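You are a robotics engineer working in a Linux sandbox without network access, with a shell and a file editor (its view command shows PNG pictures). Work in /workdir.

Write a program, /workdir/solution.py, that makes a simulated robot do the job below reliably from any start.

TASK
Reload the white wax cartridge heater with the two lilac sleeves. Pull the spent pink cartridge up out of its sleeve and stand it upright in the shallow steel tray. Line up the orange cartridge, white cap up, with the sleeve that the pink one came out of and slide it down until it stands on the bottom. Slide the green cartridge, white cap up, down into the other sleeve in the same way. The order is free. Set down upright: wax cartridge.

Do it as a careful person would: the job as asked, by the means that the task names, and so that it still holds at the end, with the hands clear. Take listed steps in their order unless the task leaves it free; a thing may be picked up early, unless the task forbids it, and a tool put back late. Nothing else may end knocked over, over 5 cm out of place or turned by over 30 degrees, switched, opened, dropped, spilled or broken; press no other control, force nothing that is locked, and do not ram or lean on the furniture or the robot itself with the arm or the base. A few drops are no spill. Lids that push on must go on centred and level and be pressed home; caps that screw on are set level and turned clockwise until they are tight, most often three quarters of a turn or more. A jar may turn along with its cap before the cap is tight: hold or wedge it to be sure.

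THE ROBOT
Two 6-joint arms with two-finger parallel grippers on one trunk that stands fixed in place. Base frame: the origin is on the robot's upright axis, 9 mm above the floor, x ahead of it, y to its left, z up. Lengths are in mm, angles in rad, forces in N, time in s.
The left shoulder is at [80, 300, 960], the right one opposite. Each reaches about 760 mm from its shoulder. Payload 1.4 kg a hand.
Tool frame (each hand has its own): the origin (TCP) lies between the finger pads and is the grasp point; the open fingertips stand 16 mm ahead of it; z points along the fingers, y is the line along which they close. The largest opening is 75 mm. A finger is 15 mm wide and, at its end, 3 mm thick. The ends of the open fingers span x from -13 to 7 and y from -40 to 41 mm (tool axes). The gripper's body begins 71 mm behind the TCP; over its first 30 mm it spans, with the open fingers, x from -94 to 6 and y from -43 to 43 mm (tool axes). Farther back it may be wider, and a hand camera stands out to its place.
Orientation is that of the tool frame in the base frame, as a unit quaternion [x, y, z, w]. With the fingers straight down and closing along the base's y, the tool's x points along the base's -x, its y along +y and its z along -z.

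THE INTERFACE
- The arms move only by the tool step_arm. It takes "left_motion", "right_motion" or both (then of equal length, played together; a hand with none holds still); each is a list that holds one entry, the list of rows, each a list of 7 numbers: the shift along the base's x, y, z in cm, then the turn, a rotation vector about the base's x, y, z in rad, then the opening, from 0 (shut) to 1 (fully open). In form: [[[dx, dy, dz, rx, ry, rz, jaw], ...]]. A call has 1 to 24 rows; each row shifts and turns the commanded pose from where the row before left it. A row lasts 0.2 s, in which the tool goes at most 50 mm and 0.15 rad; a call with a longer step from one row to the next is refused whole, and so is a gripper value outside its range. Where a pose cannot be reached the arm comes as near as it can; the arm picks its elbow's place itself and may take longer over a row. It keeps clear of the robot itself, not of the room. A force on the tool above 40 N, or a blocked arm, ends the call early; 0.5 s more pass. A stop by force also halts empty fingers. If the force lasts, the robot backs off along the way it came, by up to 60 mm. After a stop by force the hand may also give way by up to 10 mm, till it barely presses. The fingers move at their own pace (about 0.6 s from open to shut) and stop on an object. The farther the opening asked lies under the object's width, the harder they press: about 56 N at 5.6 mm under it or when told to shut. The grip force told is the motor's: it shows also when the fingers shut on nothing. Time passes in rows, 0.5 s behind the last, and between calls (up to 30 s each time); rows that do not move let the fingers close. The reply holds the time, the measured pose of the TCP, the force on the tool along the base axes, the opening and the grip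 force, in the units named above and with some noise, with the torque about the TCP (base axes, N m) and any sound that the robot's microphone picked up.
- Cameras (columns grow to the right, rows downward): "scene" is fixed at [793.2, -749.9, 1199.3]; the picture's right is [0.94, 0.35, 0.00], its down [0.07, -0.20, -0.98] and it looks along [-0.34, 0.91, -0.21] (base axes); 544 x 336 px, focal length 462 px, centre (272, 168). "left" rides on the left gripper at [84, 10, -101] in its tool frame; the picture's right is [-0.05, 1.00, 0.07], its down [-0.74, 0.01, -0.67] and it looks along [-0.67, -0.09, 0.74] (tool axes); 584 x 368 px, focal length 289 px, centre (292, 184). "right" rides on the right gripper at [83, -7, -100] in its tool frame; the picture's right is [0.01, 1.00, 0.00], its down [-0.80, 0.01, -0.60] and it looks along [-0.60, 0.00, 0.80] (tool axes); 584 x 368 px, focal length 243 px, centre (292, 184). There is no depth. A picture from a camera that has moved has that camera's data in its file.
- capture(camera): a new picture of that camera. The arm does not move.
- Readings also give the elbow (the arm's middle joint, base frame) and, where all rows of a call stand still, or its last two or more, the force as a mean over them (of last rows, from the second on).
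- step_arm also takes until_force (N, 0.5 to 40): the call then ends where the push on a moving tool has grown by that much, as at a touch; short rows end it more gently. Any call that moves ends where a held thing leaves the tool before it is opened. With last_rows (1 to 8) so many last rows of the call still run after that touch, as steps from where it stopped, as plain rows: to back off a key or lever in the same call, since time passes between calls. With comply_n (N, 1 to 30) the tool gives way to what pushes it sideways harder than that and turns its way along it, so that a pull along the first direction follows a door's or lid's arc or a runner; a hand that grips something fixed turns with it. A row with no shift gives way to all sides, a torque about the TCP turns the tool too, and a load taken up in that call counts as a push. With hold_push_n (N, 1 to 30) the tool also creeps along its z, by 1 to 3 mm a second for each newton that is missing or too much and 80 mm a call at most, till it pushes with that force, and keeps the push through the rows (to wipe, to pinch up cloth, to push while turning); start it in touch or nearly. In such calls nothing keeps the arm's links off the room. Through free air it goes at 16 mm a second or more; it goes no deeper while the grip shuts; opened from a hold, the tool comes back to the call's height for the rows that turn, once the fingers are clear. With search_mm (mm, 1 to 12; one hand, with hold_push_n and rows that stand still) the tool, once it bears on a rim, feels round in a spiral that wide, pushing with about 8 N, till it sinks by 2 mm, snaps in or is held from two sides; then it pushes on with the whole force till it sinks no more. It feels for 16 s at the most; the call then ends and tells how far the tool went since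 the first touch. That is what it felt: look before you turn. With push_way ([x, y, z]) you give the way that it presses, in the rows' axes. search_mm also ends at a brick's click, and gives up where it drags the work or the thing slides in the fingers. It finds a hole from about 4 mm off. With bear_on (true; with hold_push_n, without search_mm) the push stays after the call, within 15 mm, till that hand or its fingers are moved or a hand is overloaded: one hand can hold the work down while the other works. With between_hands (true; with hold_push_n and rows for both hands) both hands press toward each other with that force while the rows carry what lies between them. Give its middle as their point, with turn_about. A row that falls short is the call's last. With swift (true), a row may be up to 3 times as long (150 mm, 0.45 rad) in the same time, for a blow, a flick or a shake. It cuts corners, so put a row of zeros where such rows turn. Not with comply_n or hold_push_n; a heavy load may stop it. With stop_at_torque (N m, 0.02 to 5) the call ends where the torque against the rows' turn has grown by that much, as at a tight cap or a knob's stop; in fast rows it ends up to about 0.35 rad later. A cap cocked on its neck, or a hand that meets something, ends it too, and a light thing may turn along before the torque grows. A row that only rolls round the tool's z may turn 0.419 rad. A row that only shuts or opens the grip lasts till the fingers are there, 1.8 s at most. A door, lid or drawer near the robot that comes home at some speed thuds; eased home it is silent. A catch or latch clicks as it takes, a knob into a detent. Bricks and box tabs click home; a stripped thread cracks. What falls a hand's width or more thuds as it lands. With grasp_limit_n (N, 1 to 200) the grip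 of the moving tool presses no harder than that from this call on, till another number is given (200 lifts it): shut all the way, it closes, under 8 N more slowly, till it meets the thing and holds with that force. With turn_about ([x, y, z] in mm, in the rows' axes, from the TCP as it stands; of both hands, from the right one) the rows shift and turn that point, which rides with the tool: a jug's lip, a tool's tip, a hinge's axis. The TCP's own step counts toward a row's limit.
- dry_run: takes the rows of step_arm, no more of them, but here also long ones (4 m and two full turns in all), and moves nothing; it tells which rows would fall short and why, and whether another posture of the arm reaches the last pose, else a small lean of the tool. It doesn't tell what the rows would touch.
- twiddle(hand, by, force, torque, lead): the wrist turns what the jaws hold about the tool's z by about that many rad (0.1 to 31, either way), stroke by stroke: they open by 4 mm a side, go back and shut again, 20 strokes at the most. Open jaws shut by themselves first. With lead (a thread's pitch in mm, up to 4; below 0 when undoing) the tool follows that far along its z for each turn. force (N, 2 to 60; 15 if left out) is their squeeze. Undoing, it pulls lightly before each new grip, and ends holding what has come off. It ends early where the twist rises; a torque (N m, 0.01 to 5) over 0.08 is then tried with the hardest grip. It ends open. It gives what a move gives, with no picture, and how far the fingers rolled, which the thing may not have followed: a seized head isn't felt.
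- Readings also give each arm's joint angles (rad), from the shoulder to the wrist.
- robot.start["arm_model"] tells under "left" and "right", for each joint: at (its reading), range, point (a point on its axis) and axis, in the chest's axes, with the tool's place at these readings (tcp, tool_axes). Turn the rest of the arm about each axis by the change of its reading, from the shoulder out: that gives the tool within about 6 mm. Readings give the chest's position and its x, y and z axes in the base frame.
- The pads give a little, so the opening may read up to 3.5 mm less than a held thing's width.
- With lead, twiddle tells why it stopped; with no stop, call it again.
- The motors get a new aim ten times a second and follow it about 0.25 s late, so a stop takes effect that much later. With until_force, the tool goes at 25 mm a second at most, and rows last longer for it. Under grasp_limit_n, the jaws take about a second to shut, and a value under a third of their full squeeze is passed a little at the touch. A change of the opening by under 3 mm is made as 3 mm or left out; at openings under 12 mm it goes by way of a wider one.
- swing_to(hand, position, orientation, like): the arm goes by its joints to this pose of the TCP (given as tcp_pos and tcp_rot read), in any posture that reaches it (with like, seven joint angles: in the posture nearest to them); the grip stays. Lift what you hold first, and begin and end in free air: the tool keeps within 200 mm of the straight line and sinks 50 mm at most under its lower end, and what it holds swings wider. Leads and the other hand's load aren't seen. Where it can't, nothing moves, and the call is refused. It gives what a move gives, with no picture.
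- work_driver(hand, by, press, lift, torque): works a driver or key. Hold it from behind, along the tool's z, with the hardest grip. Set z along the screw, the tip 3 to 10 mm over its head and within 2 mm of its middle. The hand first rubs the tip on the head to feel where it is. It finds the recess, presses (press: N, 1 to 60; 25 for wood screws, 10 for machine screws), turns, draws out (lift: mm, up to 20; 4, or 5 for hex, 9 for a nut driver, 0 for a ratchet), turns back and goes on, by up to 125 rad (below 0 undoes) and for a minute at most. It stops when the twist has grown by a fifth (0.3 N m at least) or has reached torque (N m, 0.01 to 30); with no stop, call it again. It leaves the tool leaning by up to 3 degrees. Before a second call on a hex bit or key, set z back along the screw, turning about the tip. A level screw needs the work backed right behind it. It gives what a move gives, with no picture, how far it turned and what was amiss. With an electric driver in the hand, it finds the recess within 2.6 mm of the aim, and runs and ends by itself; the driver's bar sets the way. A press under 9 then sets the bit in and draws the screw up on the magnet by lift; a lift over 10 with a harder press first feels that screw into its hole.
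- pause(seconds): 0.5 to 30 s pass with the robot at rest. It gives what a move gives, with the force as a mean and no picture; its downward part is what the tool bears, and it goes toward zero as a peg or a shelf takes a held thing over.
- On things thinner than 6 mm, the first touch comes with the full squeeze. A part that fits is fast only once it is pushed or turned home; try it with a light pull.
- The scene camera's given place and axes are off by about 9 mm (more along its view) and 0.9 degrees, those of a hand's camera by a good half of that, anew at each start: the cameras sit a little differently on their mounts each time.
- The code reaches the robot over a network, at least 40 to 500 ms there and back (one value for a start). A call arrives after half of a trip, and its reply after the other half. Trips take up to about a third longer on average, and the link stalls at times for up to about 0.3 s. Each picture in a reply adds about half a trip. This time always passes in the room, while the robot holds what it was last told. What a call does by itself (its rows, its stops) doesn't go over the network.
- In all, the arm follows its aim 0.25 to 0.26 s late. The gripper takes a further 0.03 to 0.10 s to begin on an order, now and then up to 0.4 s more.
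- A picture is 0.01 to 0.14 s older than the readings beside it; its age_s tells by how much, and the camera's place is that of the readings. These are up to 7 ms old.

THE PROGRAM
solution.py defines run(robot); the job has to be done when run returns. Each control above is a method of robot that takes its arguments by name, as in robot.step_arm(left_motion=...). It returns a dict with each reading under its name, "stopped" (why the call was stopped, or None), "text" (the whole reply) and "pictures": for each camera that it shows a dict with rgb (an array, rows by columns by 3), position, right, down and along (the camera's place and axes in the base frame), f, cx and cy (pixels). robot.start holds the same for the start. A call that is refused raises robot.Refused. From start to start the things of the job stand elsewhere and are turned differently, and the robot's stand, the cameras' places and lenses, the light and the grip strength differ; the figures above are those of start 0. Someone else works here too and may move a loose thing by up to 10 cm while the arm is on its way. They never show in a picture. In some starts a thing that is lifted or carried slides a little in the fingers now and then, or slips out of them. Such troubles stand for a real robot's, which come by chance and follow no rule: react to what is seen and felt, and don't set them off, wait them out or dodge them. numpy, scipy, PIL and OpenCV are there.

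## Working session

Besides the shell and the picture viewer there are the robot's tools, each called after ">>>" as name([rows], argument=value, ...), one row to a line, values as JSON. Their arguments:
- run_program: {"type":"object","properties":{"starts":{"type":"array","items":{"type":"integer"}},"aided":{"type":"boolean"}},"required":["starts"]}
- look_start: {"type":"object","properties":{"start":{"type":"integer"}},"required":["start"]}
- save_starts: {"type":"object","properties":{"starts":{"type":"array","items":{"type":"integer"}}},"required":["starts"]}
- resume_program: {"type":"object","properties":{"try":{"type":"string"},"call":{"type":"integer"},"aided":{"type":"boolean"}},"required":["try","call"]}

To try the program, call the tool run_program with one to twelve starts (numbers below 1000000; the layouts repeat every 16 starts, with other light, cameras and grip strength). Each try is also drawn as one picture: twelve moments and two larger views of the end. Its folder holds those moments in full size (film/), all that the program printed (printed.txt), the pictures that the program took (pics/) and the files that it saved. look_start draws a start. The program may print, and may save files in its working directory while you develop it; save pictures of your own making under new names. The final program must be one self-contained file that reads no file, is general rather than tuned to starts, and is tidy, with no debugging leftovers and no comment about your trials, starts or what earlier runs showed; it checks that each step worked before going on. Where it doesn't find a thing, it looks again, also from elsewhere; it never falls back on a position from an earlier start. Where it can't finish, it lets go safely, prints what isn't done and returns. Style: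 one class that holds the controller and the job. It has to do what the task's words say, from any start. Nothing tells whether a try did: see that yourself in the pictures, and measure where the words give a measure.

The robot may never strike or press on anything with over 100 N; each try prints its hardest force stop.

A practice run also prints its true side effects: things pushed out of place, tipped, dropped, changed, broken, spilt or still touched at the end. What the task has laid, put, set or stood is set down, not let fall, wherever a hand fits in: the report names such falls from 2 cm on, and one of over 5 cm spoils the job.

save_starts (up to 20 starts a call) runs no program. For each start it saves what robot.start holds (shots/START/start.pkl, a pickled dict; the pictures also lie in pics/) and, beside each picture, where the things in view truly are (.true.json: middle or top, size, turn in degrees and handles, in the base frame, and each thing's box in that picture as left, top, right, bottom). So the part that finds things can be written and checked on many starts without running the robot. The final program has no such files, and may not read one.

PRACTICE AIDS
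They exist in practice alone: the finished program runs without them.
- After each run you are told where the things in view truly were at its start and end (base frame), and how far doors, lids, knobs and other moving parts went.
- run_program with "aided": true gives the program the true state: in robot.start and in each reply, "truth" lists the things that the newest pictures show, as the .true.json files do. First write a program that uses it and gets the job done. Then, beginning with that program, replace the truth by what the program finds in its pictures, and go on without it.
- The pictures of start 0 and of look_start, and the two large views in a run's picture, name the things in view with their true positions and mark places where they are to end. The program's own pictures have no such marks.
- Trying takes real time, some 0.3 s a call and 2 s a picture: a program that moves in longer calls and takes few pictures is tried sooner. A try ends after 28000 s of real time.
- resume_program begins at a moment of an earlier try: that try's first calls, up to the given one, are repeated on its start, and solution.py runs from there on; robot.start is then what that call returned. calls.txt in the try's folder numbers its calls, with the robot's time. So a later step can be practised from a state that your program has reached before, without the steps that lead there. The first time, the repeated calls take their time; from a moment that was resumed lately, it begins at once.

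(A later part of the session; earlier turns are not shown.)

```bash
cd /workdir && cat dev/p3_estimate.py; cat dev/data.py dev/mont.py dev/collect.py
```

```text
class Reloader:
    """Sees, plans and moves; run() does the job."""

    def __init__(self, robot):
        self.robot = robot
        self.rng = np.random.default_rng(0)
        self.state, self.covariance, self.slots = np.zeros(0), np.zeros((0, 0)), {}
        self.joints, self.opening = {}, {}
        self.note(robot.start)
        self.jaw = dict.fromkeys(HANDS, FULL_OPENING)
        self.drag = {hand: np.zeros(6) for hand in HANDS}
        self.held = dict.fromkeys(HANDS)
        self.views, self.wood = {}, {}
        self.mount = {name: camera_pose(picture) for name, picture in robot.start["pictures"].items()}

        self.reset("stand", np.diag([3 * DEG, 20]) ** 2)
        for camera in (*HANDS, "scene"):
            self.reset((camera, "mount"), self.loose(9, 1) if camera == "scene" else self.loose(5, 0.6))
            self.reset((camera, "focal"), np.array([[0.008 ** 2]]))
        for hand in HANDS:
            self.mount[hand] = inv(forward(hand, self.joints[hand])[0]) @ self.mount[hand]
            self.reset((hand, "offset"), np.diag(np.array([0.4, 0.4, 0.7, 2.2, 1.5, 2.5]) * DEG) ** 2)
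            self.reset((hand, "gain"), np.diag(np.array([0.3, 0.4, 0.3, 0.4, 0.5, 0.4]) * DEG) ** 2)
            self.reset((hand, "tool"), self.loose(3, 0.3))
            self.reset((hand, "play"), self.loose(1.5, 0.3))

        models = {"heater": heater_shape(), "tray": tray_shape(), **dict.fromkeys(CARTRIDGES, cartridge_shape())}
        self.things = {name: Record(model=model, tint=name if name in CARTRIDGES else "pale", pose=None, hand=None)
                       for name, model in models.items()}
        axes = [np.arange(low, high, CELL) for low, high in zip(AREA_LOW, AREA_HIGH)]
        self.cells = np.stack([*np.meshgrid(*axes), np.zeros((len(axes[1]), len(axes[0])))], -1)
        self.bare, self.covered = np.zeros((2, *self.cells.shape[:2]), bool)
        self.clutter_distance = np.full(self.bare.shape, np.inf)
        self.counter_edge = AREA_LOW[0]

    # ------------------------------------------------------------ the filter

    @staticmethod
    def loose(mm, degrees):
        """The covariance of a pose that is unsure by so much, alike or axis by axis."""
        return np.diag(np.r_[np.broadcast_to(mm, 3), np.broadcast_to(degrees, 3) * DEG] ** 2)

    def reset(self, key, covariance):
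        """Begin a part of the state anew, at zero and independent of all else."""
        if key not in self.slots:
            self.slots[key] = slice(len(self.state), len(self.state) + len(covariance))
            self.state = np.pad(self.state, (0, len(covariance)))
            self.covariance = np.pad(self.covariance, (0, len(covariance)))
        self.fade(key, 0, covariance)

    def fade(self, key, keep, noise):
        """Keep only a share of a part of the state, and grow less sure of it."""
        slot = self.slots[key]
        self.state[slot] *= keep
        self.covariance[slot] *= keep
        self.covariance[:, slot] *= keep
        self.covariance[slot, slot] += noise

    def linearise(self, pose_of):
        """A pose that depends on the state, and its derivative by the state."""
        poses = pose_of(self.state + 1e-6 * np.eye(len(self.state) + 1, len(self.state), -1))
        return poses[0], gap(poses[0], poses[1:]).T / 1e-6

    def absorb(self, slope, prior, step, posterior):
        """Update the state, given that slope @ state, unsure by prior, proved to be off by step."""
        gain = self.covariance @ slope.T @ inv(prior)
        self.state = self.state + gain @ step
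        self.covariance = self.covariance - gain @ (prior - posterior) @ gain.T
        self.covariance = (self.covariance + self.covariance.T) / 2

    def part(self, key, state=None):
        return (self.state if state is None else state)[..., self.slots[key]]

    def stand(self, state=None):
        """The base frame in the world; the search for the counter begins a hand under the shoulders."""
        stand = self.part("stand", state)
        return pose((stand[..., 1:] + 100 - ARM_ROOT[2]) * Z, stand[..., :1] * Z)

    def true_joints(self, hand, joints, state=None):
        return joints + self.part((hand, "offset"), state) + self.part((hand, "gain"), state) * (joints - JOINT_MIDDLE)

    def tool_error(self, hand, state=None):
        return nudged(np.eye(4), self.part((hand, "tool"), state) + self.part((hand, "play"), state))

    def tool(self, hand, joints=None, state=None):
        """Where the tool truly is when the joints read as given (or as they read now)."""
        joints = self.true_joints(hand, self.joints[hand] if joints is None else joints, state)
        return self.stand(state) @ forward(hand, joints)[0] @ self.tool_error(hand, state)

    def joints_for(self, hand, tool):
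        """What the joints have to read for the tool to be truly at the pose(s)."""
        true = backward(hand, inv(self.stand()) @ tool @ inv(self.tool_error(hand)))
        return 2 * true - self.true_joints(hand, true)

    def lens(self, camera, state=None):
        """A camera's pose on its hand, or in the base frame."""
        return nudged(self.mount[camera], self.part((camera, "mount"), state))

    def camera(self, camera, state=None):
        return (self.stand(state) if camera == "scene" else self.tool(camera, None, state)) @ self.lens(camera, state)

    def where(self, name, state=None):
        thing = self.things[name]
        place = nudged(thing.pose, self.part(name, state))
        return self.tool(thing.hand, None, state) @ place if thing.hand else place

    def known(self):
        return [name for name, thing in self.things.items() if thing.pose is not None]

    def expect(self, name, place, covariance, hand=None):
        """Take a thing to be at a place in the world, or in a hand's frame."""
        self.things[name].pose, self.things[name].hand = place, hand
        self.reset(name, covariance)

    # ------------------------------------------------------------ seeing

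    def aim(self, view):
        """Give a view its camera's best known pose and focal length."""
        view.pose = self.camera(view.camera)
        view.focal = view.told_focal * (1 + self.part((view.camera, "focal"))[0])

    def mask_robot(self, view):
        """Note for each pixel from which depth on the robot hides the room."""
        self.aim(view)
        view.robot_depth = np.full(view.rgb.shape[:2], 1e4, np.float32)
        balls = np.concatenate([self.balls(hand, self.joints[hand], loaded=False)
                                for hand in HANDS if hand != view.camera])
        balls[:, :3] = carry(inv(view.pose), balls[:, :3])
        ring = np.array([[np.cos(a), np.sin(a)] for a in np.arange(12) * np.pi / 6])
        for *centre, radius in sorted(balls[balls[:, 2] > balls[:, 3] + 5], key=lambda ball: -ball[2]):
            across = unit(np.cross(centre, Y))
            rim = centre + radius * ring @ [across, unit(np.cross(centre, across))]
            cv2.fillConvexPoly(view.robot_depth, project(view, rim).astype(np.int32), centre[2] - radius)
        if view.camera in HANDS:
            finger = FINGER_HULL + Y * self.opening[view.camera] / 2
            palm = np.array(list(itertools.product((-70, 8), (-46, 46), (-68, -110))), float)
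            own = np.zeros(view.rgb.shape[:2], np.uint8)
            for hull in (finger, finger * [1, -1, 1], palm):
                pixels = project(view, carry(inv(self.lens(view.camera)), hull))
                cv2.fillConvexPoly(own, cv2.convexHull(pixels.astype(np.int32)), 1)
            view.robot_depth[cv2.dilate(own, np.ones((7, 7))) > 0] = 0

    def level(self, view):
        """Correct the camera's turn by the room's straight lines."""
        place, slope = self.linearise(lambda state: self.camera(view.camera, state))
        prior = slope[3:] @ self.covariance @ slope[3:].T + (0.15 * DEG) ** 2 * np.eye(3)
        normals, length = room_lines(view)
        axes, information, _ = square_up(normals, length, place[:3, :3], 1.3 * np.sqrt(np.trace(prior)))
        miss = Rotation.from_matrix(axes @ place[:3, :3].T).as_rotvec()
        if miss @ inv(prior + inv(information)) @ miss < 30:
            posterior = inv(inv(prior) + information)
            self.absorb(slope[3:], prior, posterior @ information @ miss, posterior)

    def fit(self, view, model, tint, pose_of, solids=()):
        """Fit a model whose pose in the world is pose_of(state); the state is left as it is."""
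        self.aim(view)
        place, slope = self.linearise(lambda state: inv(self.camera(view.camera, state)) @ pose_of(state))
        slope = np.r_[slope, np.eye(len(self.state))[self.slots[view.camera, "focal"]]]
        prior = slope @ self.covariance @ slope.T + np.diag([model.roughness] * 3 + [0.2 * DEG] * 3 + [0.002]) ** 2
        fit = fit_outline(view, model, tint, place, prior, solids, self.rng)
        if fit:
            fit.update = slope, prior, fit.step, fit.covariance
            fit.good = fit.match > 0.55 and fit.match + 0.3 * fit.colour > 0.78 and fit.surprise < 30
        return fit

    def fit_thing(self, view, name):
        back, thing = inv(self.camera(view.camera)), self.things[name]
        solids = [(back @ self.where(other), self.things[other].model) for other in self.known() if other != name]
        return self.fit(view, thing.model, view.tints[thing.tint], lambda state: self.where(name, state), solids)

    def track(self, view, name):
        """Measure a thing in a view, if it shows about where it is expected."""
        fit = self.fit_thing(view, name)
        if fit and fit.good:
            self.absorb(*fit.update)
            view.seen.add(name)

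    def look(self, *cameras):
        """Take pictures and measure all known things in them; returns the names of those seen."""
        for name in self.known():
            if not self.things[name].hand:
                self.fade(name, 1, self.loose((0.3, 0.3, 0.02), (0.01, 0.01, 0.2)))
        for camera in cameras:
            view = self.views[camera] = new_view(camera, self.robot.capture(camera=camera)["pictures"][camera])
            self.mask_robot(view)
            self.level(view)
            if camera not in self.wood:
                self.aim(view)
                middle = self.cells[(abs(self.cells[..., :2] - (AREA_LOW + AREA_HIGH) / 2) < (130, 450)).all(-1)]
                points = carry(inv(view.pose), middle)
                self.wood[camera] = np.median(read(view.chroma, project(view, points[in_sight(view, points)])), 0)
            view.tints = colour_maps(view.chroma, self.wood[camera])
            for name in self.known():
                self.track(view, name)
        return set().union(*(self.views[camera].seen for camera in cameras))

    def calibrate(self):
        """From the first pictures: how the room is turned, and how each camera sits on its hand."""
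        view = new_view("scene", self.robot.start["pictures"]["scene"])
        self.mask_robot(view)
        normals, length = room_lines(view)
        axes = max((square_up(normals, length, (pose(turn=angle * DEG * Z) @ view.pose)[:3, :3], 3 * DEG)
                    for angle in range(-20, 21, 4)), key=lambda result: result[2])[0]
        self.part("stand")[0] = Rotation.from_matrix(axes @ view.pose[:3, :3].T).as_rotvec()[2]
        for hand in HANDS:
            self.measure_fingers(new_view(hand, self.robot.start["pictures"][hand]))

    def measure_fingers(self, view):
        view.robot_depth = np.full(view.rgb.shape[:2], 1e4, np.float32)
        fit = self.fit(view, fingers_shape(), None, lambda state: self.tool(view.camera, None, state))
        if fit and fit.good:
            self.absorb(*fit.update)

    def resting_poses(self, name, lying):
        """All the ways in which a thing might rest in the area, on a grid."""
        stances, turn, step = [np.eye(4)], np.arange(0, 180, 15), 2
        if name == "heater":
            turn = np.arange(-40, 41, 8)
        elif lying:
            stances = [pose(THICK / 2 * Z, np.pi / 2 * Y) @ pose(-TALL / 2 * Z),
                       pose(WIDE / 2 * Z, np.pi / 2 * X) @ pose(-TALL / 2 * Z)]
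            turn = np.arange(0, 360, 15)
        turned = pose(turn=np.outer(turn * DEG, Z))[:, None] @ np.array(stances)
        return (pose(self.cells[::step, ::step].reshape(-1, 1, 1, 3)) @ turned).reshape(-1, 4, 4)

    def find(self, name, lying=False):
        """Search the newest pictures for a thing, wherever it may be."""
        thing, views = self.things[name], list(self.views.values())
        grid, options = self.resting_poses(name, lying), []
        for view in views:
            self.aim(view)
            unsure = self.loose((10, 10, 5), (5, 5, 8)) if lying else self.loose((12, 12, 0.1), (0.1, 0.1, 7))
            options += [(raised(place, self.floor_under(name, place)), unsure)
                        for place in likely_poses(view, thing.model, view.tints[thing.tint], grid, self.rng)]
        if name in CARTRIDGES:
            options += [(self.sleeve(side), self.loose((1.5, 1.5, 1), (1, 1, 2))) for side in (-1, 1)]
        best = Record(score=0)
        for place, unsure in options:
            self.expect(name, place, unsure)
            fits = [(fit, view) for view in views if (fit := self.fit_thing(view, name))]
            merits = [np.sqrt(fit.count) * (fit.match + 0.3 * fit.colour - 0.75) for fit, _ in fits]
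            if sum(merits) > max(best.score, 0.6):
                best = Record(score=sum(merits), place=place, unsure=unsure,
                              views=[fits[k][1] for k in np.argsort(merits)[::-1]])
        thing.pose = None
        if best.score:
            self.expect(name, best.place, best.unsure)
            for view in best.views:
                self.track(view, name)
        return best.score > 0

    def floor_under(self, name, place):
        """The height on which a thing rests there: the tray's floor or the counter."""
        if name not in CARTRIDGES or "tray" not in self.known():
            return 0.0
        return TRAY_FLOOR * (abs((inv(self.where("tray")) @ place)[:2, 3]) < TRAY_INSIDE).all()

    def sleeve(self, side):
        """The pose of a cartridge that stands in the left (1) or right (-1) sleeve."""
        return self.where("heater") @ pose((0, side * SLEEVE_Y, SLEEVE_FLOOR))

    def map_counter(self):
        """Mark where the newest pictures show bare wood, and where something unknown."""
        for view in self.views.values():
            self.aim(view)
            back = inv(view.pose)
            points = carry(back, self.cells.reshape(-1, 3))
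            shown = unhidden(view, points, [(back @ self.where(name), self.things[name].model) for name in self.known()])
            wood = read(view.tints["wood"], project(view, points)) > 0.5
            self.bare |= (shown & wood).reshape(self.bare.shape)
            self.covered |= (shown & ~wood).reshape(self.bare.shape)
        middle = abs(self.cells[:, 0, 1]) < 400
        wooden = self.bare[middle].sum(0) > 0.6 * (self.bare | self.covered)[middle].sum(0)
        ahead = self.cells[0, :, 0]
        self.counter_edge = ahead[~wooden & (ahead < self.where("heater")[0, 3] - 60)].max(initial=AREA_LOW[0])
        unknown = (self.covered & ~self.bare & (ahead > self.counter_edge + 20)).astype(np.uint8)
        bulky = cv2.morphologyEx(unknown, cv2.MORPH_OPEN, np.ones((5, 5)))
        self.clutter_distance = CELL * cv2.distanceTransform(1 - bulky, cv2.DIST_L2, 3)
import pickle,json,glob,numpy as np,cv2
from kin import *
def truth(s):
    T={}
    for c in ['scene','left','right']:
        for t in json.load(open(f'/workdir/shots/{s%16}/pics/000_{c}.true.json'))['things']:
            if 'centre' in t:T[t['name']]=t
    return T
def views(run):
    out=[]
    for i,r in enumerate(pickle.load(open(run+'/log.pkl','rb'))):
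        pics=r.get('pictures',{})
        if 'left_tcp_pos' in r:last=r
        r=last
        for h,p in pics.items():
            R=np.stack([p['right'],p['down'],p['along']],1);U,_,V=np.linalg.svd(R)
            v=dict(h=h,rgb=p['rgb'],R=U@V,p=np.array(p['position']),f=p['f'],c=np.array([p['cx'],p['cy']]),r=r,i=i)
            if h!='scene':
                v['tp']=np.array(r[h+'_tcp_pos']);v['tR']=Ro.from_quat(r[h+'_tcp_rot']).as_matrix();v['open']=r[h+'_opening']
            out.append(v)
    return out
def proj(v,X,R=None,p=None):
    c=(X-(v['p'] if p is None else p))@(v['R'] if R is None else R)
    return c[...,:2]/c[...,2:]*v['f']+v['c']-.5
def gmask(v,grow=0):
    m=np.zeros(v['rgb'].shape[:2],np.uint8)
    if v['h']=='scene':return m
    o=v['open']/2
    parts=[[(x,s*(o+y),z) for x,y,z in [(3,0,16),(3,3,16),(-5,0,16),(6,0,-70),(-90,0,-70),(4,26,-62),(-50,40,-62),(-50,0,-35),(-20,22,-30)]] for s in(1,-1)]
    parts.append([(x,y,z) for x in(-60,0) for y in(-62,62) for z in(-62,-120)])
    for P in parts:
        u=proj(v,np.array(P,float)@v['tR'].T+v['tp'])
        cv2.fillConvexPoly(m,cv2.convexHull(u.astype(np.int32)),1)
    return cv2.dilate(m,np.ones((2*grow+1,)*2,np.uint8))
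def show(ims,cols=3,sc=1.,out='/workdir/dev/m.png'):
    W=max(i.shape[1] for i in ims);H=max(i.shape[0] for i in ims)
    M=np.zeros((H*((len(ims)+cols-1)//cols),W*cols,3),np.uint8)
    for i,im in enumerate(ims):M[i//cols*H:i//cols*H+im.shape[0],i%cols*W:i%cols*W+im.shape[1]]=im
    cv2.imwrite(out,cv2.resize(M,None,fx=sc,fy=sc,interpolation=cv2.INTER_AREA if sc<1 else cv2.INTER_CUBIC)[...,::-1])
lsd=cv2.createLineSegmentDetector()
def manh(v,yaw):
    g=cv2.cvtColor(v['rgb'],cv2.COLOR_RGB2GRAY);g=np.clip(g*(130/np.percentile(g,70)),0,255).astype(np.uint8)
    S=lsd.detect(g)[0].reshape(-1,2,2).astype(float);L=np.linalg.norm(S[:,1]-S[:,0],axis=1)
    m=gmask(v,22);mid=S.mean(1).astype(int).clip(0,[g.shape[1]-1,g.shape[0]-1])
    k=(L>14)&(m[mid[:,1],mid[:,0]]==0);S=S[k];L=L[k]
    ray=np.concatenate([(S-v['c']+.5)/v['f'],np.ones((len(S),2,1))],2)
    N=np.cross(ray[:,0],ray[:,1]);N/=np.linalg.norm(N,axis=1,keepdims=True)
    A=Ro.from_rotvec([0,0,yaw]).as_matrix();R=v['R']
    for sg in np.radians([5,4,3,2,1.5,1,1,.7,.7,.5,.5]):
        n=N@R.T;e=n@A;j=abs(e).argmin(1);e=e[np.arange(len(e)),j];J=np.cross(n,A.T[j])
        s2=sg**2+(.3/L)**2
        w=L*np.exp(-e*e/2/s2)
        H=J.T@(J*w[:,None]);R=Ro.from_rotvec(-np.linalg.solve(H+np.eye(3),J.T@(w*e))).as_matrix()@R
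    return R,np.linalg.eigvalsh(H),S,j,w/L
def start_views(s):
    r=pickle.load(open(f'/workdir/shots/{s}/start.pkl','rb'));out={}
    for h,p in r['pictures'].items():
        R=np.stack([p['right'],p['down'],p['along']],1);U,_,V=np.linalg.svd(R)
        v=dict(h=h,rgb=p['rgb'],R=U@V,p=np.array(p['position']),f=p['f'],c=np.array([p['cx'],p['cy']]),r=r,i=0)
        if h!='scene':v['tp']=np.array(r[h+'_tcp_pos']);v['tR']=Ro.from_quat(r[h+'_tcp_rot']).as_matrix();v['open']=r[h+'_opening']
        out[h]=v
    return out
import sys,glob
from PIL import Image,ImageDraw
def mont(fs,out,cols=3,sc=1.0):
    W,H=int(584*sc),int(368*sc)
    M=Image.new('RGB',(cols*W,((len(fs)+cols-1)//cols)*H))
    for i,f in enumerate(fs):
        im=Image.open(f).convert('RGB')
        if 'left' in f or 'right' in f: im=im.rotate(180)
        im=im.resize((int(im.width*sc),int(im.height*sc)),Image.LANCZOS)
        ImageDraw.Draw(im).text((3,3),f.split('/')[-1],fill='yellow')
        M.paste(im,((i%cols)*W,(i//cols)*H))
    M.save(out)
if __name__=='__main__':
    mont(sys.argv[3:],'/workdir/dev/m.png',int(sys.argv[1]),float(sys.argv[2]))
import numpy as np, pickle, os, sys, json
sys.path.insert(0,'/workdir/dev')
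from kin import *
def run(robot):
    st=robot.start; log=[]
    s=int(os.getcwd().split('start')[-1])%16
    T={}
    for c in ['scene','left','right']:
        for t in json.load(open(f'/workdir/shots/{s}/pics/000_{c}.true.json'))['things']:
            if 'centre' in t:T[t['name']]=t
    cmd={h:[np.array(st[h+'_tcp_pos']),Ro.from_quat(st[h+'_tcp_rot']).as_matrix()] for h in ['left','right']}
    def go(goals,jaw=1.,tag=''):
        n=1;D={}
        for h,(p,R) in goals.items():
            if not ok(h,np.array(p),R,512): print('unreach',h,p);continue
            dp=np.array(p)-cmd[h][0];dr=Ro.from_matrix(R@cmd[h][1].T).as_rotvec();D[h]=(dp,dr)
            n=max(n,int(np.ceil(max(np.linalg.norm(dp)/30,np.linalg.norm(dr)/.1))))
            cmd[h]=[np.array(p,float),R]
        if not D:return []
        r=robot.step_arm(**{h+'_motion':[[[*map(float,dp/10/n),*map(float,dr/n),jaw]]*n+[[0]*6+[jaw]]] for h,(dp,dr) in D.items()})
        if r['stopped']:print(r['stopped'])
        r['cmd']={h:list(v) for h,v in cmd.items()};r['tag']=tag;log.append(r);return list(D)
    def cap(*cs):
        for c in cs:
            r=robot.capture(camera=c);r['tag']='pic';log.append(r)
    d=np.radians
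    go({'left':([300,300,1050],tool_R(0,d(80))),'right':([300,-300,1050],tool_R(0,d(80)))})
    cap(*go({'left':([380,260,1100],tool_R(d(-10),d(70))),'right':([380,-260,1100],tool_R(d(10),d(70)))}),'scene')
    cap(*go({'left':([400,130,1090],tool_R(d(-5),d(65))),'right':([400,-130,1090],tool_R(d(5),d(65)))}))
    # cartridges
    plan={}
    for n,h in [('honey','left'),('aloe','right')]:
        c=T[n+' wax cartridge'];p=np.array(c['centre'])+[0,0,40]
        y=min([(c['yaw']+90*k+180)%360-180 for k in range(4)],key=lambda y:abs(y-(15 if h=='right' else 0)))
        plan[h]=(p,d(y))
    for back,up,pit in [(150,110,55),(110,60,45),(90,20,30),(70,15,12),(20,5,15),(100,120,40)]:
        cap(*go({h:(p-back*np.array([np.cos(y),np.sin(y),0])+[0,0,up],tool_R(y,d(pit))) for h,(p,y) in plan.items()}))
    c=T['rose wax cartridge'];p=np.array(c['centre'])+[0,0,40];y=d(c['yaw']+90);f=np.array([np.cos(y),np.sin(y),0])
    go({'left':([400,260,1100],tool_R(d(-10),d(60))),'right':([400,-200,1100],tool_R(d(10),d(55)))})
    for (back,up,pit),L in zip([(120,60,45),(90,20,30),(70,10,15),(15,5,15),(120,30,20)],
        [(p+[-80,200,70],tool_R(d(-50),d(55))),(p+[-20,190,60],tool_R(d(-80),d(45))),(p+[-60,170,20],tool_R(d(-60),d(35))),(p+[-10,200,30],tool_R(d(-75),d(25),d(-60))),(p+[-100,200,70],tool_R(d(-50),d(40),d(70)))]):
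        cap(*go({'right':(p-back*f+[0,0,up],tool_R(y,d(pit))),'left':L}))
    cap('scene')
    go({'left':([500,200,1120],tool_R(0,d(10))),'right':([540,-130,1130],tool_R(0,d(10)))})
    rng=np.random.default_rng(s)
    base={h:list(v) for h,v in cmd.items()}
    for i in range(30):
        go({h:(base[h][0]+rng.normal(0,6,3),Ro.from_rotvec(rng.normal(0,.02,3)).as_matrix()@base[h][1]) for h in base},tag='small')
    go({h:cmd[h] for h in base},jaw=.65);cap('right')
    go({h:cmd[h] for h in base},jaw=.3);cap('left')
    pickle.dump(log,open('log.pkl','wb'))
```

```bash
cd /workdir && ls runs/004_start5/pics | head -60; cat shots/5/pics/000_scene.true.json | head -c 2500; python3 - <<'E'
import pickle
r=pickle.load(open('shots/5/start.pkl','rb'))
print({k:(v if k not in('pictures','arm_model') else '..') for k,v in r.items()})
E
```

```text
000_left.json
000_left.png
000_right.json
000_right.png
000_scene.json
000_scene.png
003_left.json
003_left.png
004_right.json
004_right.png
005_scene.json
005_scene.png
007_left.json
007_left.png
008_right.json
008_right.png
011_left.json
011_left.png
013_left.json
013_left.png
014_right.json
014_right.png
017_left.json
017_left.png
018_right.json
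018_right.png
020_left.json
020_left.png
021_right.json
021_right.png
023_left.json
023_left.png
025_right.json
025_right.png
027_left.json
027_left.png
031_right.json
031_right.png
033_right.json
033_right.png
036_right.json
036_right.png
037_left.json
037_left.png
039_right.json
039_right.png
042_right.json
042_right.png
043_left.json
043_left.png
044_scene.json
044_scene.png
084_right.json
084_right.png
086_left.json
086_left.png
{"time_s": 0.0, "things": [{"name": "rose wax cartridge", "centre": [615.0, -109.0, 985.0], "size": [50.0, 23.0, 134.0], "yaw": -84.0, "tilt": 0, "foot_top_z": [918.0, 1051.0], "box": [293, 171, 323, 221]}, {"name": "kidney tray", "top": [627.0, 29.0, 863.0], "size": [166.0, 86.0], "yaw": -12.0}, {"name": "honey wax cartridge", "centre": [555.0, 220.0, 927.0], "size": [50.0, 23.0, 134.0], "yaw": 64.0, "tilt": 0, "foot_top_z": [860.0, 993.0], "box": [369, 152, 398, 212]}, {"name": "left cartridge sleeve", "top": [615.0, -109.0, 918.0], "size": [56.0, 29.0], "yaw": -84.0}, {"name": "aloe wax cartridge", "centre": [699.0, -254.0, 927.0], "size": [50.0, 23.0, 134.0], "yaw": 31.0, "tilt": 0, "foot_top_z": [860.0, 993.0], "box": [260, 267, 304, 336]}, {"name": "wax cartridge heater switch", "centre": [535.0, -104.0, 885.0], "handles": [[529.0, -104.0, 883.0]], "moves": "turns", "axis": [-0.11, 0.99, 0.0], "pivot": [546.0, -102.0, 891.0], "now": -0.0, "shut_open": [0.0, 50.0]}, {"name": "wax cartridge heater", "centre": [604.0, -146.0, 926.0], "size": [156.0, 105.0, 132.0], "yaw": -84.0, "tilt": 0, "foot_top_z": [860.0, 992.0], "box": [229, 205, 336, 313]}, {"name": "kidney tray", "centre": [627.0, 29.0, 870.0], "size": [180.0, 100.0, 20.0], "yaw": -12.0, "tilt": 0, "foot_top_z": [860.0, 880.0], "box": [327, 220, 413, 282]}, {"name": "silicone practice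 pad", "centre": [782.0, 345.0, 867.0], "size": [170.0, 110.0, 14.0], "yaw": -84.0, "tilt": 0, "foot_top_z": [860.0, 874.0], "box": [469, 202, 544, 248]}, {"name": "wax cartridge heater cord", "centre": [779.0, -178.0, 880.0], "corners": [[882.0, -88.0, 893.0], [657.0, -141.0, 880.0], [720.0, -229.0, 864.0], [880.0, -149.0, 907.0]], "top_z": 908.0, "box": [301, 292, 314, 336]}, {"name": "top tool drawer", "centre": [666.0, 41.0, 705.0], "handles": [[481.0, 21.0, 736.0]], "moves": "slides", "axis": [-0.99, -0.11, 0.0], "now": 0.0, "shut_open": [0.0, 336.0]}, {"name": "ultrasonic skin scrubber", "centre": [799.0, 166.0, 937.0], "size": [40.0, 18.0, 155.0], "yaw": -84.0, "tilt": 0, "foot_top_z": [860.0, 1015.0], "box": [479, 178, 502, 251]}, {"name": "honey wax tin", "centre": [776.0, 526.0, 904.0], "size": [101.0, 101.0, 88.0], "yaw": -84.0, "tilt": 0, "foot_top_z": [860.0, 948.0], "box": [508, 153, 544, 207]}, {"name": "teal mask bowl", "centre": [832.0, -228.0, 893.0], "size": [116.0, 116.0, 66.0], "yaw": 34.0, "tilt": 0, "foot_top_z": [860.0, 925.0], "box": [343, 325, 412, 336]}]}{'stopped': None, 'text': 'time_s: 0.0\nleft_tcp_pos: [397.9, 302.8, 885.4]\nleft_tcp_rot: [0.001, 1.0, 0.003, 0.003]\nleft_force: [0.1, -0.4, 0.5]\nleft_ft_torque: [-0.02, -0.01, 0.0]\nleft_opening: 75.0\nleft_gripper_force: 0.1\nleft_joint angles: [-0.003, 0.466, 0.0, 1.627, 1.044, 1.578, -0.005]\nleft_elbow: [199.0, 299.9, 1196.0]\nright_tcp_pos: [398.8, -303.0, 884.3]\nright_tcp_rot: [0.0, 1.0, -0.002, 0.004]\nright_force: [1.0, -1.0, 0.0]\nright_ft_torque: [-0.04, -0.02, 0.01]\nright_opening: 75.0\nright_gripper_force: 0.0\nright_joint angles: [-0.005, 0.468, 0.0, 1.628, 1.038, 1.576, -0.005]\nright_elbow: [198.9, -301.1, 1196.0]\nchest position: [0.1, -0.2, 959.9]\nchest axes: [[1.0, 0.0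, 0.0], [0.0, 1.0, 0.0], [0.0, 0.0, 1.0]]', 'time_s': 0.0, 'left_tcp_pos': [397.9, 302.8, 885.4], 'left_tcp_rot': [0.001, 1.0, 0.003, 0.003], 'left_force': [0.1, -0.4, 0.5], 'left_ft_torque': [-0.02, -0.01, 0.0], 'left_opening': 75.0, 'left_gripper_force': 0.1, 'left_joint angles': [-0.003, 0.466, 0.0, 1.627, 1.044, 1.578, -0.005], 'left_elbow': [199.0, 299.9, 1196.0], 'right_tcp_pos': [398.8, -303.0, 884.3], 'right_tcp_rot': [0.0, 1.0, -0.002, 0.004], 'right_force': [1.0, -1.0, 0.0], 'right_ft_torque': [-0.04, -0.02, 0.01], 'right_opening': 75.0, 'right_gripper_force': 0.0, 'right_joint angles': [-0.005, 0.468, 0.0, 1.628, 1.038, 1.576, -0.005], 'right_elbow': [198.9, -301.1, 1196.0], 'chest position': [0.1, -0.2, 959.9], 'chest axes': [[1.0, 0.0, 0.0], [0.0, 1.0, 0.0], [0.0, 0.0, 1.0]], 'pictures': '..', 'arm_model': '..'}
```

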